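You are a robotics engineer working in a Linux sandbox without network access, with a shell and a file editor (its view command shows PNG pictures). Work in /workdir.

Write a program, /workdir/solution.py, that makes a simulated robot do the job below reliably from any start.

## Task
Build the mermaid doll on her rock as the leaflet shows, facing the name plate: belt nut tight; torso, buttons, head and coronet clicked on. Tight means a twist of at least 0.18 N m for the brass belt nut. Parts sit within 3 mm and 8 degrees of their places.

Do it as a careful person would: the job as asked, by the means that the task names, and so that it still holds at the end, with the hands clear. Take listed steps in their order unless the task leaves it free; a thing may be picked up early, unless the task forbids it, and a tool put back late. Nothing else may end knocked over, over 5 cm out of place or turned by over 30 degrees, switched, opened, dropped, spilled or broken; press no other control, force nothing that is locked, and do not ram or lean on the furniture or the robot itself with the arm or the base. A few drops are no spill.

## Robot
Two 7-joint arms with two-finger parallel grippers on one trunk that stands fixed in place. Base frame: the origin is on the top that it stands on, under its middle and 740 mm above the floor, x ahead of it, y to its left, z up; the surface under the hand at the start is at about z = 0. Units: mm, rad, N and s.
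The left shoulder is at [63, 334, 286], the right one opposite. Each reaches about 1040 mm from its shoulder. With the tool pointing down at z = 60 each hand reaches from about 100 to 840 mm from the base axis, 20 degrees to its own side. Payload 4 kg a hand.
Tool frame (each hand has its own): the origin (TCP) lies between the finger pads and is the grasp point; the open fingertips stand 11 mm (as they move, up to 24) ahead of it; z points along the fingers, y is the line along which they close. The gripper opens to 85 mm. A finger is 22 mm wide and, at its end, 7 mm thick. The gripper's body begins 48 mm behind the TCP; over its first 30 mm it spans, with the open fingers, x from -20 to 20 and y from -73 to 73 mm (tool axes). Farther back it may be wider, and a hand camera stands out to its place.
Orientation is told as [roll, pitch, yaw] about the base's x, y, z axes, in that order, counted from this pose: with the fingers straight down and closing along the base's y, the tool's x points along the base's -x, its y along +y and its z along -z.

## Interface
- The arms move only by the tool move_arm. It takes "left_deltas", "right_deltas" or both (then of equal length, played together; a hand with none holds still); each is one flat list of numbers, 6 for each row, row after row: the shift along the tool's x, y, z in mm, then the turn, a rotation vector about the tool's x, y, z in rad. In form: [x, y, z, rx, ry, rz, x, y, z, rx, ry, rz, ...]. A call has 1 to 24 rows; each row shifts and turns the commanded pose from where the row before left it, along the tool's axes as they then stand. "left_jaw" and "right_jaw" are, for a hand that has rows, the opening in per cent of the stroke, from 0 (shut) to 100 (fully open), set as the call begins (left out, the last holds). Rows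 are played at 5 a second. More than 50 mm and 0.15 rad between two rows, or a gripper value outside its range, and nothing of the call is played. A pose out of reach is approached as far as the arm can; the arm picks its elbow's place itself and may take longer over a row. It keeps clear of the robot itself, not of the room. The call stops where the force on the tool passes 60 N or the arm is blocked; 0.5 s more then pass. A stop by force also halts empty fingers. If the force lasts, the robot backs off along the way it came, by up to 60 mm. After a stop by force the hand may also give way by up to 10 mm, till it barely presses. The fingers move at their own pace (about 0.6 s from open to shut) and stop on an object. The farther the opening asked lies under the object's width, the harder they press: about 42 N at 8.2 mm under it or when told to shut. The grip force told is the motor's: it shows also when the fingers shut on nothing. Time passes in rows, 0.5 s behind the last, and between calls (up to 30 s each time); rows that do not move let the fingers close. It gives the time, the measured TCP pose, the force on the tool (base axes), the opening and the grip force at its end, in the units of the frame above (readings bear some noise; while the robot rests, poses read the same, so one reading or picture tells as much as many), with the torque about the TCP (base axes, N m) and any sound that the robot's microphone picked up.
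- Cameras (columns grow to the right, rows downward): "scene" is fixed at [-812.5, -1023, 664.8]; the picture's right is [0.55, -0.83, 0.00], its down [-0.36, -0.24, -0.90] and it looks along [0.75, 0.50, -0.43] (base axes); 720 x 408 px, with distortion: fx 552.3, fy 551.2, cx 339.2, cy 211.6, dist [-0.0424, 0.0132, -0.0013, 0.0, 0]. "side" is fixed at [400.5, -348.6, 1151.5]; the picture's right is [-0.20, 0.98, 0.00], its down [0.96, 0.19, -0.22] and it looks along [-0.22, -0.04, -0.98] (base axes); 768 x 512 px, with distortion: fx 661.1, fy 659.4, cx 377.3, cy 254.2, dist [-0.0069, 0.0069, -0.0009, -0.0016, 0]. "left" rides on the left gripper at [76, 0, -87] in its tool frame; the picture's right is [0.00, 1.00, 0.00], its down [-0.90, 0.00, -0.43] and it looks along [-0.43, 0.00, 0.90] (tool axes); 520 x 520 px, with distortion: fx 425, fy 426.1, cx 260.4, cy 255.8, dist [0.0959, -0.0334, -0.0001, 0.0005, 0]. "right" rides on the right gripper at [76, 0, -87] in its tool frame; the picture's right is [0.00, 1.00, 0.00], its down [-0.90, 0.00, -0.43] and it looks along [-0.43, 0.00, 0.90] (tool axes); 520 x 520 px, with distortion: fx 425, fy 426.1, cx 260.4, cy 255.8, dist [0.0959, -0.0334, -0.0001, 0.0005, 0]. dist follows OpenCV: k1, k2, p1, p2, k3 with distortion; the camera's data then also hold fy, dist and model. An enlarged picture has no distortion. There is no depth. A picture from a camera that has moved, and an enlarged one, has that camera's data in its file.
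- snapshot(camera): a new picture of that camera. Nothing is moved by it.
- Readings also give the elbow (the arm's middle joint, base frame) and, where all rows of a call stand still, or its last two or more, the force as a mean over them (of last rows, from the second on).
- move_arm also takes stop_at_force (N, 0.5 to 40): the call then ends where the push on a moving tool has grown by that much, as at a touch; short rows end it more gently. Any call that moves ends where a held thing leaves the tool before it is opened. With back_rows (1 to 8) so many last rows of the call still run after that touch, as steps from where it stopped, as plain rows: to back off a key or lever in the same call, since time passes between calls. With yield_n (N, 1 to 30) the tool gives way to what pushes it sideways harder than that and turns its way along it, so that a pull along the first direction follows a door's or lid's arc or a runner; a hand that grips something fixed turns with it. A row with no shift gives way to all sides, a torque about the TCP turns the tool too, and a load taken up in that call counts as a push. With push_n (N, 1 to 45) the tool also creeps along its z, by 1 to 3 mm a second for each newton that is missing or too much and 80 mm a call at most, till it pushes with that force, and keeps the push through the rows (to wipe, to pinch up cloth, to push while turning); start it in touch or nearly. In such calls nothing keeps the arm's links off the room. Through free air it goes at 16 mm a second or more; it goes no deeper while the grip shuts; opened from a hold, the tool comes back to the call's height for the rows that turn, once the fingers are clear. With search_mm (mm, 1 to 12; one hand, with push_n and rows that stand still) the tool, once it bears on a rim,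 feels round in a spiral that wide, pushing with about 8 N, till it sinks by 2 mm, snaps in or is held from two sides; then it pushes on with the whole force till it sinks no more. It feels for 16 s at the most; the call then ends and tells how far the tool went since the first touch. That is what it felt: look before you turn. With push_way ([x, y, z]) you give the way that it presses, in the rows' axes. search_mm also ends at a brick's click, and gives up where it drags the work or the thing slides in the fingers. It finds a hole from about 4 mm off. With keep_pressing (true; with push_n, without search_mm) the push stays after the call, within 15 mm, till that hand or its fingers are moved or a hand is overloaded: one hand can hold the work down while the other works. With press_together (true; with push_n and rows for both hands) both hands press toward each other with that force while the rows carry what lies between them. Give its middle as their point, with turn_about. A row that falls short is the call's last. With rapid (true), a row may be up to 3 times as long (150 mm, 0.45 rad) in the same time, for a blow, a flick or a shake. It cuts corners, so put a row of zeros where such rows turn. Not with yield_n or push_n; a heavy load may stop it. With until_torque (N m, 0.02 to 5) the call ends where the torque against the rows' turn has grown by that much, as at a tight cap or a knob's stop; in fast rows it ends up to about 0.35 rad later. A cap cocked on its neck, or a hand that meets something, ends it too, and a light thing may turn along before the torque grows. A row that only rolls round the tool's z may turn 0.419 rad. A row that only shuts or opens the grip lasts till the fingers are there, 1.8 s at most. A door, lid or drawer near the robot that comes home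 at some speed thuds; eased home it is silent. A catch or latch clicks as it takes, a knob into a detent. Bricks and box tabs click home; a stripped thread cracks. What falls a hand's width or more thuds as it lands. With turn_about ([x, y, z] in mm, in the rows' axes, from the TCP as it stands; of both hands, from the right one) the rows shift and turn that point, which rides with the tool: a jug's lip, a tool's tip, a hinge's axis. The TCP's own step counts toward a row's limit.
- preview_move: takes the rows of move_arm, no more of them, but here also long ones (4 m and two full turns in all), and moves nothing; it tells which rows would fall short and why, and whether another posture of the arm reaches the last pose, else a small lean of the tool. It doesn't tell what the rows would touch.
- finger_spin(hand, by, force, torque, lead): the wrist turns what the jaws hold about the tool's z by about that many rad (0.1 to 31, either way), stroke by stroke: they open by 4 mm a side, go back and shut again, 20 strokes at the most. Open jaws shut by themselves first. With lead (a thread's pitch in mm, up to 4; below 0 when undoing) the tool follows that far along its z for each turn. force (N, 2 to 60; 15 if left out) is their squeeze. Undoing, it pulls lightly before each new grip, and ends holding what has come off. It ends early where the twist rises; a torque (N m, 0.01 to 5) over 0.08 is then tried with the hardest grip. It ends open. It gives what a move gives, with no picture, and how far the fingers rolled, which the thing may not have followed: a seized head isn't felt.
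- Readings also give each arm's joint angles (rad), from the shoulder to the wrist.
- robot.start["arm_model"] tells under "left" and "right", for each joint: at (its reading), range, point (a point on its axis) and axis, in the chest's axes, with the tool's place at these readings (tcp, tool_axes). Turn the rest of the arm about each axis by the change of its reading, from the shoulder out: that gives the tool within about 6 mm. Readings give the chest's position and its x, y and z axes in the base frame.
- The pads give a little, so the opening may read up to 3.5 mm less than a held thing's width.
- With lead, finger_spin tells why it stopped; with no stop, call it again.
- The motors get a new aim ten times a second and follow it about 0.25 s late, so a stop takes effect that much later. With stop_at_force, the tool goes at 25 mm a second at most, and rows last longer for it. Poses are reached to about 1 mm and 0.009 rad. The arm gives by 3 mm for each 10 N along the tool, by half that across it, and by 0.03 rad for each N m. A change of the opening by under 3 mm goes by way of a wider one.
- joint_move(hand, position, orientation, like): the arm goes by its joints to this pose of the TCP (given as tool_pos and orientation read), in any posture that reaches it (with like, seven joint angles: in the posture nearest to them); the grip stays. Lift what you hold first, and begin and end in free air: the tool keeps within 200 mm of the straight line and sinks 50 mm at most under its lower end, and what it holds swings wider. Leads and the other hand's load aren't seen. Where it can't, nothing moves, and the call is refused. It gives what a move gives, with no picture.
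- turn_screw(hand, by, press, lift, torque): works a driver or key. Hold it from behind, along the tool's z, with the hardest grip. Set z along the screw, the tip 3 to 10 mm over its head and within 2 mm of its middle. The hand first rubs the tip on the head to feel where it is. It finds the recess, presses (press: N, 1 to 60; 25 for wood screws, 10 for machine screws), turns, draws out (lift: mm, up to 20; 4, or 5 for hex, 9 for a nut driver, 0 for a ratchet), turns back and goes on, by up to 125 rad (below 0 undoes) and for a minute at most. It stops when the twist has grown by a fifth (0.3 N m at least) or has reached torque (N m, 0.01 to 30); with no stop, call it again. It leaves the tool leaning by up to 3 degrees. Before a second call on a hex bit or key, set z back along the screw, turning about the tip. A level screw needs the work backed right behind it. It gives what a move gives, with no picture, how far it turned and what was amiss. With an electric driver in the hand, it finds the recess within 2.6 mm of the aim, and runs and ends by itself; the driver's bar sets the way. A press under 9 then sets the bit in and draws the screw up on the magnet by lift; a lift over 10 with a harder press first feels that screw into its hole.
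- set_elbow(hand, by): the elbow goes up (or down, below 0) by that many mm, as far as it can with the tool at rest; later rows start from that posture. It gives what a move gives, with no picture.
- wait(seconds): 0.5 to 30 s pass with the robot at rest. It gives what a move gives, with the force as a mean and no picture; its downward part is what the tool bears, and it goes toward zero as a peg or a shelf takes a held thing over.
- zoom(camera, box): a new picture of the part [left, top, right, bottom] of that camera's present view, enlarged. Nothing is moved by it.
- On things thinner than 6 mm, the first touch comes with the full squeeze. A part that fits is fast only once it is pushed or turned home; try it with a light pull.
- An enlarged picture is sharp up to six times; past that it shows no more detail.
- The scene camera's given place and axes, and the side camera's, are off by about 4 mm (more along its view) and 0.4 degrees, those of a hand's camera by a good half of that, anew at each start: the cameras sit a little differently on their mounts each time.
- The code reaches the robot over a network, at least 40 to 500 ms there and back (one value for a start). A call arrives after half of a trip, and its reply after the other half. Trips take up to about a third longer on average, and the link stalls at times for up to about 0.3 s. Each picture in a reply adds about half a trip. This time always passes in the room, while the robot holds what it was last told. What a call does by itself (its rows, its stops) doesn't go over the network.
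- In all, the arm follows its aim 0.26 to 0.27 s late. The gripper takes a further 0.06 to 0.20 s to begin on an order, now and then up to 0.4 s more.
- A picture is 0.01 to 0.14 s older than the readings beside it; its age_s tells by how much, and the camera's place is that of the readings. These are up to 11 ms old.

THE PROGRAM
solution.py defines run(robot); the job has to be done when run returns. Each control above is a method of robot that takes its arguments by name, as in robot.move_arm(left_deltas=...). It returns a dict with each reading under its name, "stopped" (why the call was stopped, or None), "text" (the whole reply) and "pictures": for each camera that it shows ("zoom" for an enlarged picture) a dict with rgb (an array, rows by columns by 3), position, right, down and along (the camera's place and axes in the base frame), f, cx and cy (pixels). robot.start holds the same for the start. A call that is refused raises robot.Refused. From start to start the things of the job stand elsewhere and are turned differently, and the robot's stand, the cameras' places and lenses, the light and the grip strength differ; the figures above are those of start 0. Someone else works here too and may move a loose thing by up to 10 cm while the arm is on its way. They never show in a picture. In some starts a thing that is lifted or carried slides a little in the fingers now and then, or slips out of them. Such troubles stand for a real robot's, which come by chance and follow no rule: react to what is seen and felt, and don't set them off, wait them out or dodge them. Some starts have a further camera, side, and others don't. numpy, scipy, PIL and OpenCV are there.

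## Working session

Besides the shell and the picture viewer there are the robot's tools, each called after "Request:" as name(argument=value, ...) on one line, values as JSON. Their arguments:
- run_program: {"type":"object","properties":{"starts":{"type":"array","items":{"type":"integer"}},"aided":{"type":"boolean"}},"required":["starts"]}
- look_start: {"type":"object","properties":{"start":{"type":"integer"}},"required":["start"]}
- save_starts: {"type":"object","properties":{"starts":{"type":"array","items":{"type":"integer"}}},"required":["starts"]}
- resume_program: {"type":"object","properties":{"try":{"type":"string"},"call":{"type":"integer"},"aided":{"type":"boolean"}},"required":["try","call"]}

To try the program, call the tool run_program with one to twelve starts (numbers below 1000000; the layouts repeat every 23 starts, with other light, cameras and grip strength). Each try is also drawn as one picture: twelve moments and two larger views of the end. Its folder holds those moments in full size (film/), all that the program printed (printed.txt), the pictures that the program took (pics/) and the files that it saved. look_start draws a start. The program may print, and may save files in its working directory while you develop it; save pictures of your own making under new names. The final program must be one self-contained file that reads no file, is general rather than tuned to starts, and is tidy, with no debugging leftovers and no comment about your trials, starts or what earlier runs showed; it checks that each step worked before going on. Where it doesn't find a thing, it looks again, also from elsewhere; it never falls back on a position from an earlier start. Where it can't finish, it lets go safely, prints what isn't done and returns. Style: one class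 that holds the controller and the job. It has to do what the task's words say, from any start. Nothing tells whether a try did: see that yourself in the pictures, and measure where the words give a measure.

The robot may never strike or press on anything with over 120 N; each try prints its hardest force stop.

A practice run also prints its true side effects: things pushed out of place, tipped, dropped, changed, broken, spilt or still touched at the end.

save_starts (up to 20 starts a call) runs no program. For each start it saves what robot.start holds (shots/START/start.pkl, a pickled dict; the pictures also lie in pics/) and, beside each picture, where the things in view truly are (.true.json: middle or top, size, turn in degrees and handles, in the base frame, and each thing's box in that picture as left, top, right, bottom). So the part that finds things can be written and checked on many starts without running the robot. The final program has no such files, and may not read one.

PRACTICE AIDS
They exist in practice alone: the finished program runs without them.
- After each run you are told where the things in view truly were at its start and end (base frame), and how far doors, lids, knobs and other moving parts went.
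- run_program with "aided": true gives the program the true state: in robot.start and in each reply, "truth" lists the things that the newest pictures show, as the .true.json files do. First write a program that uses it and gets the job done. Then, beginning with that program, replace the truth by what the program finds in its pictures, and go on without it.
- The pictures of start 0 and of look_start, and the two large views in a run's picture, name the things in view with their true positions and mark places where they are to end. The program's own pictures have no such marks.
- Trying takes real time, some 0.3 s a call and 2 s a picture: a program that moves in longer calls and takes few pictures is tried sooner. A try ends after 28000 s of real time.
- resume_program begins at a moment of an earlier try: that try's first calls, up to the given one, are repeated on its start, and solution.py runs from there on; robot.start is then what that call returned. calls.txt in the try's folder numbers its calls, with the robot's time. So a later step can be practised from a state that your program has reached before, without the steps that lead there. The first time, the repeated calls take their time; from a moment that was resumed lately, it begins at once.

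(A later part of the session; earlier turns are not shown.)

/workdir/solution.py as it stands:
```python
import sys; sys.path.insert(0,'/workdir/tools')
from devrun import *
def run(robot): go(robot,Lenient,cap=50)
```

```bash
cd /workdir && cat src/20_fit.py src/60_find.py
```

```text
    # ------------------------------------------------------------------ fitting shapes to pictures

    def project(self, view, points):
        seen = self.carry(view["inverse"], points)
        return seen[..., :2] / np.maximum(seen[..., 2:], 1.0) * view["f"] + view["centre"]

    @staticmethod
    def rays(view, pixels):
        """Directions in the base frame, scaled so that their factor is the depth."""
        flat = (np.asarray(pixels, float) - view["centre"]) / view["f"]
        return np.concatenate([flat, np.ones_like(flat[..., :1])], -1) @ view["pose"][:3, :3].T

    def on_level(self, view, pixels, height):
        rays, eye = self.rays(view, pixels), view["pose"][:3, 3]
        return eye + rays * (height - eye[2]) / np.minimum(rays[..., 2:], -1e-3)

    def first_hits(self, view, pixels, things):
        """For each pixel the depth, the thing's number and the colour of what it shows."""
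        rays = self.rays(view, pixels)
        depth = np.full(len(rays), np.inf)
        number = np.full(len(rays), -1)
        colour = np.full(len(rays), "", dtype="U12")
        square = (rays ** 2).sum(1)
        for k, (pieces, pose) in enumerate(things):
            eye = (view["pose"][:3, 3] - pose[:3, 3]) @ pose[:3, :3]
            ways = rays @ pose[:3, :3]
            for piece in pieces:
                to = piece["middle"] - eye
                near = np.flatnonzero(to @ to - (ways @ to) ** 2 / square < piece["radius"] ** 2)
                if not len(near):
                    continue
                planes = piece["planes"]
                slope = ways[near] @ planes[:, :3].T
                cut = -(planes[:, :3] @ eye + planes[:, 3]) / np.where(np.abs(slope) < 1e-9, 1e-9, slope)
                enter = np.where(slope < 0, cut, 0).max(1)
                hit = (enter < np.where(slope < 0, np.inf, cut).min(1)) & (enter < depth[near])
                depth[near[hit]], number[near[hit]], colour[near[hit]] = enter[hit], k, piece["colour"]
        return depth, number, colour

    def outline(self, view, pieces, pose, others=()):
        """Visible outline points of a shape: places on it, pixels, outward normals and colours."""
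        scale = view["f"] / max(self.carry(view["inverse"] @ pose, pieces[0]["middle"])[2], 30)
        step = max(2.0, 0.7 * scale)
        found = []
        for k, piece in enumerate(pieces):
            if piece["colour"] not in COLOURS:
                continue
            pixels = self.project(view, self.carry(pose, piece["points"]))
            first = cv2.convexHull(pixels.astype(np.float32), returnPoints=False).ravel()
            second = np.roll(first, -1)
            edge = pixels[second] - pixels[first]
            length = np.linalg.norm(edge, axis=1) + 1e-9
            ends = np.cumsum(length)
            along = np.arange(step / 2, min(ends[-1], 4000), step)
            i = np.searchsorted(ends, along)
            share = (1 - (ends[i] - along) / length[i])[:, None]
            found.append((piece["points"][first[i]] * (1 - share) + piece["points"][second[i]] * share,
                          edge[i, ::-1] * [1, -1] / length[i, None], np.full(len(i), piece["colour"], dtype="U12"),
                          np.c_[np.full(len(i), k), first[i], second[i], share]))
        points, normals, colours, source = (np.concatenate(column) for column in zip(*found))
        placed = self.carry(pose, points)
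        pixels, depth = self.project(view, placed), self.carry(view["inverse"], placed)[:, 2]
        keep = ((pixels > 4) & (pixels < np.array(view["rgb"].shape[1::-1]) - 5)).all(1) & (depth > 20)
        things = [(pieces, pose), *others, *view["hand"]]
        for offset in (0.3, 0.9, -0.3):
            i = np.flatnonzero(keep)
            hit, number, colour = self.first_hits(view, pixels[i] + normals[i] * offset * max(scale, 2.5), things)
            if offset > 0:
                keep[i] = (number < 0) | ((colour != colours[i]) & (hit > depth[i] - 0.5))
            else:
                keep[i] = (number < 0) | ((number == 0) & (colour == colours[i]))
        return dict(points=points[keep], pixels=pixels[keep], normals=normals[keep], colours=colours[keep],
                    source=source[keep], scale=scale)

    @staticmethod
    def chroma(rgb):
        """Two shade-free colour coordinates; the table is at their origin."""
        red, green, blue = np.moveaxis(rgb, -1, 0)
        return np.stack([red - green, (red + green - 2 * blue) / 3 ** 0.5], -1) / (rgb.sum(-1) + 0.06)[..., None]

    @staticmethod
    def mismatch(chroma, colour):
        """How far colours lie from a named one, in units of its spread."""
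        hue, strength, across, along = COLOURS[colour]
        cos, sin = np.cos(np.radians(hue)), np.sin(np.radians(hue))
        return np.hypot((chroma[..., 0] * cos + chroma[..., 1] * sin - strength) / along,
                        (chroma[..., 1] * cos - chroma[..., 0] * sin) / across)

    def edges(self, view, line, reach):
        """Edges across an outline within a reach (mm): their offsets (pixels) and weights."""
        reach = max(reach, *(2.5 * ROUGHNESS.get(colour, 0) for colour in set(line["colours"])))
        pitch = max(0.5, reach * line["scale"] / 18)
        blur = round(max(0.7, min(0.6 * pitch, 3.0)) * 2) / 2
        if blur not in view["blurred"]:
            view["blurred"][blur] = cv2.GaussianBlur(view["rgb"], (0, 0), blur)
        side = int(np.ceil(max(2.5, 0.3 * line["scale"]) / pitch))
        offsets = np.arange(-18 - side, 19 + side) * pitch
        grid = (line["pixels"][:, None] + line["normals"][:, None] * offsets[:, None]).astype(np.float32)
        rgb = cv2.remap(view["blurred"][blur], grid[..., 0], grid[..., 1], cv2.INTER_LINEAR,
                        borderMode=cv2.BORDER_REPLICATE)
        slope = np.linalg.norm(np.gradient(rgb, axis=1), axis=-1)
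        left, middle, right = (slope[:, side + k:side + k + 37] for k in (-1, 0, 1))
        where = offsets[side:-side] + pitch * np.clip(
            0.5 * (right - left) / np.maximum(2 * middle - left - right, 1e-9), -0.5, 0.5)
        inner, outer = rgb[:, :37], rgb[:, 2 * side:]
        contrast = np.linalg.norm(inner - outer, axis=-1) / (np.linalg.norm(inner + outer, axis=-1) / 2 + 0.15)
        weight = ((middle >= left) & (middle > right)) * contrast ** 2 / (contrast ** 2 + 0.1 ** 2)
        chroma, lighter = self.chroma(rgb), np.log((inner.sum(-1) + 0.1) / (outer.sum(-1) + 0.1))
        for colour in set(line["colours"]):
            rows = line["colours"] == colour
            off = self.mismatch(chroma[rows], colour)
            cue = 2 * (off[:, 2 * side:] - off[:, :37])
            cue += 30 * np.maximum((colour in LIGHTER) * lighter[rows], (colour in DARKER) * -lighter[rows])
            gain = 1 / (1 + np.exp(np.clip(2.5 - cue, -20, 20)))
            weight[rows] *= (0.15 + 0.85 * gain) / (1 + (off[:, :37] / 3) ** 4)
        return where, weight

    def fit(self, views, pieces, pose, spread, reach=3.0, others=(), axes=None, camera=(0,) * 6):
        """Move a shape until its outline lies on the edges in the views.

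        spread is how far (mm, degrees) it may shift and turn along the axes, which are its own unless given;
        camera is the same for the camera on its mount. The score is the share of the outline that found an edge."""
        axes = pose if axes is None else axes
        body = np.linalg.inv(axes) @ pose
        spread = np.maximum(np.r_[spread, camera] * np.tile(np.repeat([1, np.pi / 180], 3), 2), 1e-6)
        prior, state, score = np.diag(spread ** -2.0), np.zeros(12), 0.0
        for span in (reach, reach / 2, reach / 4 + 0.3, 0.8, 0.8)[0 if reach > 1.6 else 1:]:
            here, mount = axes @ self.twist(state[:6]), self.twist(state[6:])
            rows, offsets, weights, noise = [], [], [], []
            for view in views:
                view = dict(view, pose=view["pose"] @ mount, inverse=np.linalg.inv(view["pose"] @ mount))
                line = self.outline(view, pieces, here @ body, others)
                if len(line["points"]) < 4:
                    continue
                where, weight = self.edges(view, line, span)
                local = self.carry(body, line["points"])
                seen = self.carry(view["inverse"] @ here, local)
                drift = np.c_[line["normals"], -(line["normals"] * seen[:, :2]).sum(1) / seen[:, 2]]
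                drift *= view["f"] / seen[:, 2:] / line["scale"]
                pull = drift @ (view["inverse"] @ here)[:3, :3]
                rows.append(np.c_[drift @ (view["inverse"] @ axes)[:3, :3], np.cross(local, pull),
                                  -drift, np.cross(drift, seen)])
                offsets.append(where / line["scale"])
                weights.append(weight)
                noise.append(np.hypot([ROUGHNESS.get(colour, 0.2) for colour in line["colours"]], 0.5 / line["scale"]))
            if not rows:
                return Match(pose, 0.0, np.eye(4))
            rows, offsets, weights, noise = (np.concatenate(a) for a in (rows, offsets, weights, noise))
            step = np.zeros(12)
            for width in np.array([0.6, 0.5, 0.4, 0.3, 0.25, 0.2]) * span:
                sigma = np.maximum(width, noise)
                belief = weights * np.exp(-0.5 * ((offsets - (rows @ step)[:, None]) / sigma[:, None]) ** 2)
                total = belief.sum(1)
                trust = total / (total + 0.25) / sigma ** 2 / 6
                aim = (belief * offsets).sum(1) / (total + 1e-9)
                step = np.linalg.solve((rows.T * trust) @ rows + prior, rows.T @ (trust * aim) - prior @ state)
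            state += step
            miss = (offsets - (rows @ step)[:, None]) / (1.5 * noise[:, None])
            score = float((weights * np.exp(-0.5 * miss ** 2)).max(1).sum() / (len(rows) + 5))
        return Match(axes @ self.twist(state[:6]) @ body, score, self.twist(state[6:]))

    def matches(self, view, pieces, guesses, span, count=1, others=(), apart=0):
        """Slide a shape's outline, drawn at each guess, up to span mm over a picture.

        Returns the best poses and scores; with apart (mm), only the best one at each place."""
        colour = next(piece["colour"] for piece in pieces if piece["colour"] in COLOURS)
        corners = np.vstack([piece["points"] for piece in pieces])
        middle = (corners.min(0) + corners.max(0)) / 2
        scale = view["f"] / max(self.carry(view["inverse"] @ guesses[0], middle)[2], 30)
        shrink = min(1.0, 44 / (scale * np.ptp(corners, axis=0).max()))
        small = cv2.GaussianBlur(cv2.resize(view["rgb"], None, fx=shrink, fy=shrink, interpolation=cv2.INTER_AREA),
                                 (0, 0), 0.8)
        down, right = np.gradient(np.log(small + 0.12), axis=(0, 1))
        total = (right ** 2 + down ** 2).sum(-1) + 0.04 ** 2
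        maps = [(right ** 2 - down ** 2).sum(-1) / total, 2 * (right * down).sum(-1) / total,
                1 / (1 + (self.mismatch(self.chroma(small), colour) / 2.5) ** 4)]
        found = []
        for guess in guesses:
            line = self.outline(view, pieces, guess, others)
            own = line["colours"] == colour
            if own.sum() < 8:
                continue
            anchor = self.carry(guess, line["points"][own].mean(0))
            centre = (self.project(view, anchor) + 0.5) * shrink - 0.5
            rim, (nx, ny) = (line["pixels"][own] + 0.5) * shrink - 0.5 - centre, line["normals"][own].T
            half = int(np.abs(rim).max()) + 4
            sums = []
            for picture, weight, inset in zip(maps, (nx ** 2 - ny ** 2, 2 * nx * ny, 1.0), (0, 0, 1.5)):
                kernel = np.zeros((2 * half + 1, 2 * half + 1), np.float32)
                u, v = np.round(rim - inset * np.c_[nx, ny] + half).astype(int).T
                np.add.at(kernel, (v, u), weight / len(rim))
                sums.append(cv2.filter2D(picture.astype(np.float32), -1, kernel, borderType=cv2.BORDER_CONSTANT))
            score = (sums[0] + sums[1]) * sums[2]
            v, u = np.nonzero((score == cv2.dilate(score, np.ones((7, 7)))) & (score > 0.08))
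            near = np.flatnonzero(np.hypot(u - centre[0], v - centre[1]) < span * scale * shrink + 1)
            for k in near[np.argsort(-score[v[near], u[near]])[:count]]:
                place = self.on_level(view, (np.array([u[k], v[k]]) + 0.5) / shrink - 0.5, anchor[2])
                found.append(Match(self.shifted(guess, place - anchor), float(score[v[k], u[k]]), None))
        best, marks = [], middle[None] if apart else corners[::7]
        for match in sorted(found, key=lambda match: -match.score):
            if len(best) < count and all(np.linalg.norm(self.carry(match.pose - other.pose, marks), axis=1).mean()
                                         > max(apart, 4 / (scale * shrink)) for other in best):
                best.append(match)
        return best


    # ------------------------------------------------------------------ finding things

    def turns(self, name, step):
        period = PARTS[name].period if name in PARTS else 180 if name == "boulder" else 360
        return range(0, period or 1, step)

    def rests(self, name):
        """The poses in which a part can lie on a level surface."""
        cloud, period = self.clouds[name], 0 if name == "head" else PARTS[name].period
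        centre = cloud.mean(0) * [bool(period), bool(period), 1]
        points = np.vstack([piece["points"] for piece in self.shapes[name] if piece["colour"] not in FACE])
        hull = ConvexHull(points - centre)
        rim, found = hull.points[hull.vertices], [] if name in HANGING else [np.eye(4)]
        rocking = np.array([self.frame(yaw=turn, pitch=5)[:3, 2] for turn in range(0, 360, 45)])
        for *down, offset in sorted(hull.equations.tolist(), key=lambda plane: -plane[3]):
            spin = 90 - np.degrees(np.arctan2(down[1], down[0]))
            lie = self.frame(roll=-np.degrees(np.arccos(np.clip(-down[2], -1, 1)))) @ self.frame(yaw=spin)
            if (self.carry(lie, rim) @ rocking.T).min(0).max() < offset + 0.12:
                lie = lie @ self.frame(yaw=self.wrap(spin, period or 1e-3) - spin)
                if all(max((other @ turn)[2, :3] @ lie[2, :3] for turn in self.spins(name)) < 0.9 for other in found):
                    found.append(self.shifted(lie, -self.carry(lie, centre) - UP * offset))
        return found

    def guesses(self, name, point, rest):
        """A thing at a point, lying in one way, at each turn."""
        turns = self.turns(name, 12) if abs(rest[2, 2]) > 0.99 else range(0, 360, 12)
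        return [self.frame(*point, turn) @ rest for turn in turns]

    def level(self, point):
        """The height of the rock's top, the tray or the table under a point."""
        rock, tray = (np.abs(self.carry(np.linalg.inv(self.poses[name]), point)[:2] - middle) / size
                      if name in self.poses else np.full(2, np.inf)
                      for name, middle, size in (("rock", 0, (101, 77)), ("tray", -5, (103, 123))))
        return 28.0 if np.hypot(*rock) < 1 else 8.0 if tray.max() < 1 else 0.0

    def along_sight(self, view, point, rise):
        """The shift by which a point gets higher and yet stays where it is in a view."""
        way = view["pose"][:3, 3] - point
        return way * rise / way[2]

    def spot(self, view, name, rests=None):
        """Guesses, the best first, of where a thing stands, or lies in one of these ways, in a picture from above."""
        under = self.on_level(view, view["centre"] - [0, 30], 0)
        guesses = [guess for rest in rests or [np.eye(4)] for guess in self.guesses(name, under, rest)]
        known, found = self.company(view, *(("rock", "tray") if rests else ())), []
        for match in self.matches(view, self.shapes[name], guesses, np.inf, 10 if rests else 5, (), 20 * bool(rests)):
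            place = self.middle(name, match.pose)
            pixels = self.project(view, self.carry(match.pose, self.clouds[name][::7]))
            shown = ((pixels > 0) & (pixels < PICTURE)).all(1) & (self.first_hits(view, pixels, view["hand"])[1] < 0)
            taken = self.first_hits(view, self.project(view, place[None]), known)[1][0] >= 0
            far = self.room is not None and np.linalg.norm(place - self.room[:3, 3]) > 560
            if match.score > 0.15 and shown.mean() > 0.8 and self.room_gap(place[None]) > 0 and not (taken or far):
                found.append(match.pose)
        return found[:3]

    def faced(self, view, pose, span):
        """An upright head's pose, turned by up to span so that its face lies where it is seen, or None."""
        face, skull = ([piece for piece in self.shapes["head"] if (piece["colour"] in FACE) == kind]
                       for kind in (True, False))
        others = self.company(view, "head") + [(skull, pose)]
        match = self.best(self.fit([view], face, pose @ self.frame(yaw=turn), (0.2, 0.2, 0.2, 0, 0, 8), 2, others)
                          for turn in range(-span, span + 1, 12))
        return pose @ self.frame(yaw=self.yaw_of(np.linalg.inv(pose) @ match.pose)) if match.score > SEEN else None

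    def examine(self, hand, name, guess, doubt, turns):
        """Measure a thing that is within doubt (mm) of a guess, turned by about one of the turns."""
        view = self.close_up(hand, self.carry(guess, self.clouds[name]), doubt + 5)
        shape, others = self.shapes[name], self.company(view, name)
        starts = [match.pose for match in self.matches(view, shape, [self.turned(guess, turn) for turn in turns],
                                                       doubt, 3, others)] if doubt > 4 else []
        lean = 3 if guess[2, 3] > 50 or self.lean_of(guess) > 1 else 0
        spread = (3, 3, 0.2 * lean, lean, lean, 6 if len(self.turns(name, 1)) > 1 or self.is_tipped(guess) else 0)
        reach = max(3, np.ptp(self.clouds[name], axis=0).max() / 20)
        near, *rest = (self.fit([view], shape, start, spread, reach, others, self.frame(*self.middle(name, start)))
                       for start in [guess] + starts)
        match = self.best([near] + [other for other in rest if other.score > near.score + 0.03])
        if name == "head" and name in self.missing and doubt > 4 and not self.is_tipped(guess):
            pose = self.faced(view, match.pose, 180)
            match = match._replace(pose=self.turned(match.pose, 140) if pose is None else pose)
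        return match, view

    def recognise_lying(self, hand, view, name):
        """Find a part that may have fallen, from above and then from the side as well."""
        shape, rests, found = self.shapes[name], self.rests(name), []
        for guess in self.spot(view, name, rests):
            point = self.middle(name, guess)
            level = next(level for level in (28, 8, 0)
                         if level <= self.level(point + self.along_sight(view, point, level)))
            shift = self.along_sight(view, point, level)
            top = self.close_up(hand, self.carry(guess, self.clouds[name]) + shift, 20)
            others = self.company(top)
            for rest in rests:
                starts = self.guesses(name, np.r_[(point + shift)[:2], level], rest)
                found += [(self.fit([top], shape, start.pose, (3, 3, 1, 6, 6, 6), 3, others,
                                    self.frame(*self.middle(name, start.pose))), top)
                          for start in self.matches(top, shape, starts, 25, 2, others)]
        found.sort(key=lambda each: -each[0].score)
        if not found or found[0][0].score < 0.8 * SEEN:
            return
        first, top = found[0]
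        self.go_and_see(hand, self.middle(name, first.pose), 230, (15, 0, 28, -12), name)
        views = [top, self.close_up(hand, self.carry(first.pose, self.clouds[name]), 20)]
        others = self.company(views[1])
        starts = [self.shifted(match.pose, self.along_sight(top, self.middle(name, match.pose), rise))
                  for match in [match for match, seen in found if seen is top][:6] for rise in (0, 9)]
        match = self.best(self.fit(views, shape, start, (4, 4, 4, 7, 7, 7), 4, others,
                                   self.frame(*self.middle(name, start))) for start in starts)
        if match.score > SEEN:
            place, level = match.pose[:3, 3], self.level(match.pose[:3, 3])
            stands = not self.is_tipped(match.pose) and abs(place[2] - level) < 4
            self.poses[name] = self.frame(*place[:2], level, self.yaw_of(match.pose)) if stands else match.pose

    def recognise_rock(self, hand, view):
        """Find the rock by its outline, and tell its front from its back by the pins and what stands on it."""
        before = self.missing.get("rock", np.eye(4))
        doll = {name: self.missing[name] for name in self.mounted}
        shape = self.merged(before, dict(doll, rock=before))
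        for guess in self.spot(view, "boulder"):
            rough, close = self.examine(hand, "boulder", guess, 20, (-8, -4, 0, 4, 8))
            match = self.best(self.fit([close], shape, self.turned(rough.pose, back + turn), (3, 3, 0, 0, 0, 3), 5,
                                       self.company(close)) for back in (0, 180) for turn in (-5, 0, 5))
            if match.score > SEEN:
                self.poses["rock"] = match.pose
                self.poses.update({name: match.pose @ np.linalg.inv(before) @ pose for name, pose in doll.items()})
                return

    def recognise_tray(self, hand, view):
        """Find the tray by its outline and what is still on it, and with it those parts."""
        names = [name for name in ON_TRAY if name not in self.taken]
        layout = {name: self.frame(*ON_TRAY[name]) for name in names}
        shape = self.merged(np.eye(4), dict(layout, tray=np.eye(4)))
        middle = self.frame(*self.middle("tray", np.eye(4))[:2])
        for guess in self.spot(view, "tray"):
            rough, close = self.examine(hand, "tray", guess, 20, (-8, -4, 0, 4, 8))
            match = self.best(self.fit([close], shape, rough.pose @ middle @ self.frame(yaw=turn) @ np.linalg.inv(middle),
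                                       (3, 3, 0, 0, 0, 2), 6) for turn in (0, 90, 180, 270))
            if match.score > 0.6 * SEEN:
                self.poses["tray"] = match.pose
                if np.linalg.norm(match.pose - self.missing.get("tray", 0)) > 5:
                    self.poses.update({name: match.pose @ pose for name, pose in layout.items()})
                return

    def recognise(self, hand, view, name):
        if name == "rock":
            return self.recognise_rock(hand, view)
        if name == "tray":
            return self.recognise_tray(hand, view)
        if name in self.missing:
            return self.recognise_lying(hand, view, name)
        for guess in self.spot(view, name):
            match, _ = self.examine(hand, name, guess, 16, self.turns(name, 12))
            if match.score > SEEN:
                self.poses[name] = match.pose
                return

    def stations(self, names):
        """Places to look down on: where these things were last seen, round the rock, and along the table."""
        for name in names:
            if name in self.missing and name not in self.poses:
                yield self.missing[name][:2, 3], 420
        if self.room is not None:
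            for across, back in ((-260, 0), (210, 0), (-280, 140), (-280, -130), (-120, -160), (120, -160), (280, 80)):
                yield self.carry(self.room, [across, back, 0])[:2], 520
        for x, y in itertools.product((280, 400, 160), (20, -350, 350, -700, 700)):
            yield (x, y), 520

    def search(self, *names):
        """Look down from one place after another until all these things are found."""
        for place, distance in self.stations(names):
            point = np.r_[place, 0]
            near = sorted(HANDS, key=lambda hand: np.linalg.norm(point - SHOULDER[hand]) + 200 * (hand != self.hand))
            hand = next((hand for hand in near if self.viewpoints(hand, point, distance, (-25, -10))), None)
            if hand is None:
                continue
            try:
                self.go_and_see(hand, point, distance, (-25, -10))
            except Setback:
                continue
            view = self.snapshot(hand)
            for name in names:
                if name not in self.poses:
                    self.recognise(hand, view, name)
            if all(name in self.poses for name in names):
                return
        raise Setback("not found: %s" % ", ".join(name for name in names if name not in self.poses))

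    def lose(self, *names):
        self.missing.update({name: self.poses.pop(name) for name in names if name in self.poses})
        if "rock" not in names:
            self.mounted = [name for name in self.mounted if name not in names]

    def calibrate(self, hand):
        """Find how a camera sits on its mount from four views of the rock, or of parts within the hand's reach."""
        for name in [name for name in ("rock", *PARTS) if name in self.poses]:
            stands = [pose for cost, _, pose in self.viewpoints(hand, self.middle(name, self.poses[name]), 320, (0, -25))
                      if cost < 3]
            rolls = np.array([self.posture(hand, pose)[6] for pose in stands])
            if len(stands) > 12 and np.ptp(rolls) > 3.5:
                break
        else:
            return
        pose, views = self.poses[name], []
        group = {name: pose} if name == "rock" else {
            other: at for other, at in self.poses.items() if other in PARTS and np.linalg.norm(at - pose) < 150}
        shape = self.merged(pose, group)
        self.use(hand)
        for roll in np.linspace(rolls.min(), rolls.max(), 4):
            self.travel(hand, stands[np.abs(rolls - roll).argmin()], STROKE)
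            views.append(self.close_up(hand, self.carry(pose, np.vstack([piece["points"] for piece in shape])), 12))
        mount = self.mount[hand]
        for reach, turns in ((14, (0,)), (5, (-5, 0, 5, 175, 180, 185) if name == "rock" else (0,)), (2, (0,))):
            match = self.best(self.fit(views, shape, self.turned(pose, turn), (4, 4, 0, 0, 0, 3), reach,
                                       camera=(3, 3, 3, 0.2, 0.2, 0.2)) for turn in turns)
            pose, mount = match.pose, mount @ match.mount
            views = [dict(view, pose=view["pose"] @ match.mount) for view in views]
        if match.score < SEEN:
            self.lose(*group)
            raise Setback("the %s camera could not be calibrated" % hand)
        self.mount[hand] = mount
        if name == "rock":
            self.poses[name] = pose

    def survey(self):
        """Find the rock, the tray and the loose parts, and calibrate both cameras."""
        if "rock" not in self.poses:
            self.search("rock")
        first = self.hand
        self.calibrate(first)
        self.room = self.poses["rock"]
        self.search("tray", *(name for name in PARTS if name not in ON_TRAY))
        self.calibrate("right" if first == "left" else "left")
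```

```bash
cd /workdir && cat tools/devrun.py; cat lc lg build.py
```

```text
"""Development wrapper: logs to log.txt, keeps pictures and states."""
import os; os.environ['OMP_NUM_THREADS']=os.environ['OPENBLAS_NUM_THREADS']='1'
import sys; sys.path.insert(0,'/workdir'); sys.path.insert(0,'/workdir/tools')
import shutil,time,pickle,traceback,re,inspect
shutil.copy('/workdir/mer.py','mer_used.py'); sys.path.insert(0,os.getcwd())
from mer_used import *
import mer_used
cv2.setNumThreads(1)
np.set_printoptions(precision=1,suppress=True,linewidth=200)
STATE=('poses','load','missing','taken','fitted','mounted','fast','room','aim','hand','mount','white','barred')
class Dev(MermaidBuilder):
    def __init__(s,robot):
        if 'left_tool_pos' not in robot.start: robot.start.update(robot.wait(seconds=0.5))
        if not all(h in robot.start.get('pictures',{}) for h in HANDS): robot.start['pictures']={h:robot.snapshot(camera=h)['pictures'][h] for h in HANDS}
        super().__init__(robot); s.n=0; s.k=0; s.t0=time.time(); s.f=open('log.txt','w'); os.makedirs('v',exist_ok=True); s.tag='survey'; s.truth={}
        mer_used.print=lambda *a:(s.log(*a),print(*a) if not str(a[0]).startswith('Setback') else None)
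    def log(s,*a): print('[%d %.0fs]'%(s.n,s.readings.get('time',0)),*a,file=s.f,flush=True)
    def call(s,control,**a):
        r=super().call(control,**a); s.n+=1; who=[f.function for f in inspect.stack(0)[1:5] if f.function not in('move','rise','call','check','jaws')][:1]
        for t in r.get('truth') or []: s.truth[t['name']]=t
        if control not in('zoom','snapshot'):
            ex={k:v for k,v in r.items() if v is not None and not k.startswith(('left_','right_','chest','stopped','left joints','right joints')) and k not in('text','time','pictures','truth')}
            st=(r.get('stopped') or '').replace('the force on the tool changed by as much as was asked','FORCE').split('; the commanded')[0]
            if st or ex or control=='finger_spin': s.log('  ',who,control,st[:160],ex or '','F',s.force(s.hand),'w %.1f z %.1f'%(s.opening(s.hand),s.tool(s.hand)[2,3]))
        return r
    def make_view(s,hand,picture):
        v=super().make_view(hand,picture); s.k+=1; v['k']=s.k
        d=dict(picture); d['rgb']=cv2.imencode('.jpg',picture['rgb'],[1,95])[1]
        pickle.dump(dict(hand=hand,picture=d,opening=s.opening(hand),tag=s.tag,state={k:getattr(s,k) for k in STATE}|{'load':{h:l and tuple(l) for h,l in s.load.items()}},truth=s.readings.get('truth')),open('v/%03d.pkl'%s.k,'wb'))
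        return v
    def fit(s,*a,**k):
        m=super().fit(*a,**k); s.last=m; s.scores=getattr(s,'scores',[])[-5:]+[m.score]; return m
    def d(s,a,b): 
        t=s.untwist(np.linalg.inv(s.upright(a))@b)-s.untwist(np.linalg.inv(s.upright(a))@a); return str(t*[1,1,1,57.3,57.3,57.3])
    def examine(s,hand,name,guess,doubt,turns):
        m,v=super().examine(hand,name,guess,doubt,turns); s.log(' examine #%d'%s.k,hand[0],name,'%.2f'%m.score,m.pose[:3,3],'%.0f'%s.yaw_of(m.pose),'d',s.d(guess,m.pose)); return m,v
    def recognise(s,hand,view,name):
        super().recognise(hand,view,name)
        if name in('rock','tray'): s.log(' recognise',name,name in s.poses,np.array(getattr(s,'scores',[]))*100)
    def calibrate(s,hand):
        super().calibrate(hand); s.log(' calibrate',hand,'%.2f'%s.last.score,s.untwist(s.mount[hand])*[1,1,1,1e3,1e3,1e3],s.poses['rock'][:2,3],'%.1f'%s.yaw_of(s.poses['rock']))
    def grasp(s,name,c):
        s.log(' grasp',name,c.hand,'cost %.0f tilt %.0f w %d'%(c.cost,np.degrees(np.arcsin(-(c.grip[2,0]))),c.width)); super().grasp(name,c)
    def jaws(s,hand,o):
        z=s.aim[hand][2,3]; super().jaws(hand,o); s.log(' jaws %.0f: w %.1f grip %.0f dz %.1f'%(o,s.opening(hand),s.readings[hand+'_grasp_force'],s.tool(hand)[2,3]-z),s.force(hand))
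    def travel(s,hand,goal,opening=None):
        super().travel(hand,goal,opening)
        if not s.is_upright(hand): s.log(' NOT UPRIGHT',hand,np.array(s.readings[hand+'_joint angles']),s.posture(hand,s.tool(hand)))
    def arrive(s,hand,goal,reply):
        try: super().arrive(hand,goal,reply)
        except Setback: s.log(' short',goal[:3,3],s.tool(hand)[:3,3],np.array(s.readings[hand+'_joint angles']),s.posture(hand,goal),reply['text'][:300]); raise
    def see_load(s,hand,free=False):
        a=s.load[hand].pose; v=super().see_load(hand,free); b=s.load[hand].pose; T=v['tool']@b; n=s.load[hand].name
        e=np.r_[(b-a)[:3,3],np.degrees(s.untwist(b@np.linalg.inv(a))[3:])]
        rel=(T[:3,3]-s.seat(n)[:3,3]) if PARTS[n].host in s.poses and not free else ''
        s.log(' load #%d'%s.k,'%.2f/%.2f'%tuple(s.scores[-2:]),e,'w %.1f'%s.opening(hand),'to seat',rel); return v
    def see_doll(s,hand,*w):
        a=s.poses['rock']
        try: super().see_doll(hand,*w)
        finally: s.log(' doll #%d %.2f'%(s.k,s.last.score),s.d(a,s.last.pose))
    def see_peg(s,hand,name):
        h=PARTS[name].host; a=s.poses[h]; super().see_peg(hand,name); s.log(' peg #%d'%s.k,np.array(s.scores[-2:])*100,s.d(a,s.poses[h]))
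    def lower(s,hand,goal,peg):
        r=super().lower(hand,goal,peg); s.log(' lower left %.1f of %d'%(r,peg),'F',s.force(hand)); return r
    def press(s,hand,name):
        z=s.tool(hand)[2,3]; super().press(hand,name); s.log(' press',name in s.fast,'dz %.1f'%(s.tool(hand)[2,3]-z))
    def push_down(s,name): s.log(' PUSH_DOWN',name); super().push_down(name)
    def turn_fin(s,t): s.log(' TURN_FIN %.1f'%t); super().turn_fin(t)
    def choose_poke(s,*a,**k):
        h,t=super().choose_poke(*a,**k); s.log(' poke',h,'tilt %.0f'%np.degrees(np.arcsin(-t[2,0]))); return h,t
    def inspect(s,name):
        try: r=super().inspect(name)
        except Setback: s.log(' inspect #%d'%s.k,np.array(s.scores)*100); raise
        s.log(' INSPECT #%d'%s.k,name,'%.2f'%max(s.scores[-1:]),'height %.1f lean %.1f turn %.1f'%(r[0],s.lean_of(s.poses[name]),r[1]),'xy',(s.poses[name]-s.seat(name))[:2,3]); return r
    def add(s,name):
        s.tag=name; s.save(name); s.log('==',name,'real %.0f cpu %.0f'%(time.time()-s.t0,time.process_time())); super().add(name)
    def save(s,tag):
        pickle.dump(({k:getattr(s,k) for k in STATE}|{'load':{h:l and tuple(l) for h,l in s.load.items()}},s.n),open('state_%s_%d.pkl'%(tag.replace(' ','_'),s.n),'wb'))
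    def restore(s,path):
        st,s.n=pickle.load(open(path,'rb')); s.__dict__.update(st); s.load={h:l and Load(*l) for h,l in s.load.items()}
        if 'mounted' not in st:
            s.mounted=list(s.fitted)
            for n in s.fitted[4:]: s.poses[n]=s.seat(n)
    cap=3; tmax=1e9
    def recover(s,*a):
        super().recover(*a); s.cap-=1
        if s.cap<0: raise Quit()
    def search(s,*names):
        s.log(' search',names); t=s.tmax; s.tmax=min(t,s.readings['time']+200)
        try: super().search(*names)
        finally: s.tmax=t
    def snapshot(s,hand):
        if s.readings['time']>s.tmax: raise Quit()
        return super().snapshot(hand)
class Quit(Exception): pass
def go(robot,cls=Dev,cap=3,state=None):
    s=cls(robot); s.cap=cap
    try:
        if state: s.restore(state)
        s.build()
    except Quit: s.log('QUIT'); print('quit at',s.tag)
    except Exception: s.log(traceback.format_exc()); print(traceback.format_exc()[-400:])
    s.log('END real %.0f cpu %.0f'%(time.time()-s.t0,time.process_time()))

class Lenient(Dev):
    """Goes on after failures and takes side pictures of the upper parts."""
    def build(s):
        if not s.fitted: s.attempt(s.survey)
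        for name in PARTS:
            if name in s.fitted: continue
            s.inspections=0
            for k in range(3):
                try: s.add(name); break
                except Setback as e:
                    s.log('Setback:',e); MermaidBuilder.recover(s)
                    if 'ENOUGH' in str(e): break
            if s.load[s.hand]:
                s.log('GIVE UP holding',name)
                try: s.park(s.hand)
                except Setback: pass
                s.jaws(s.hand,85); s.load[s.hand]=None
            if name not in s.fitted:
                print('FAILED',name); s.fitted.append(name)
                if name in ('torso','head','nut') and name not in s.mounted:
                    s.poses[name]=s.seat(name); s.mounted.append(name)
            if name in ('left button','head','coronet') and s.extra: s.pictures()
        for h in HANDS: s.attempt(s.park,h)
    extra=True
    def pictures(s):
        top=s.carry(s.poses['rock'],[0,0,225]); V=[p for c,t,p in s.viewpoints(s.hand,top,230,(15,30)) if c<6]
        if not V: return
        ang=np.array([s.posture(s.hand,p)[6] for p in V])
        for a in np.linspace(ang.min(),ang.max(),3):
            try: s.travel(s.hand,V[np.abs(ang-a).argmin()],85); s.close_up(s.hand,top[None],70); s.log(' side #%d'%s.k)
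            except Setback as e: s.log('side',e)
    def inspect(s,name):
        s.inspections+=1
        if s.inspections>3: raise Setback('ENOUGH')
        return super().inspect(name)
    def search(s,*names):
        s.log(' search',names); s.until=s.readings['time']+(200 if s.tag=='survey' else 45); MermaidBuilder.search(s,*names)
    def snapshot(s,hand):
        if s.readings['time']>s.until: raise Setback('search time')
        return MermaidBuilder.snapshot(s,hand)
#!/bin/bash
# lc RUN from to : compact log between two patterns
awk -v p="$2" -v q="${3:-END real}" '$0~p{s=1} s&&$0~q&&!($0~p){exit} s' runs/$1/log.txt | grep -v -E "${X:- load #| doll #| peg #| jaws |'lower'\] move_arm stopped in row [0-9]*: FORCE  F}" | cut -c1-${W:-150} | sed -E 's/move_arm stopped in row/row/; s/ \((left|right) hand\)//; s/  +/ /g; s/-?0\. /0 /g; s/-?0\.\]/0]/; s/ F \[.*\]$//' | grep -v "'lower'\] row [0-9]*: FORCE F" | awk '/lower left/{if(!r)printf "%s lower",$1" "$2; printf " %s",$5; r=1; next} {if(r)print ""; r=0; print} END{if(r)print ""}' | head -${N:-1000}
#!/bin/bash
# lg RUN [from-pattern] [n]
f=runs/$1/log.txt
awk -v p="${2:-== urchin}" '$0~p{s=1} s' $f | cut -c1-${W:-170} | sed 's/move_arm stopped in row/row/; s/ (left hand)//; s/ (right hand)//; s/  */ /g; s/-0\. /0 /g; s/0\. /0 /g; s/-0\.\]/0]/; s/0\.\]/0]/' | head -${3:-1000}
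import glob,sys
src=''.join(open(f).read() for f in sorted(glob.glob('/workdir/src/[0-9]*.py')))
open('/workdir/mer.py','w').write(src)
if len(sys.argv)>1: open('/workdir/solution.py','w').write(src)
```

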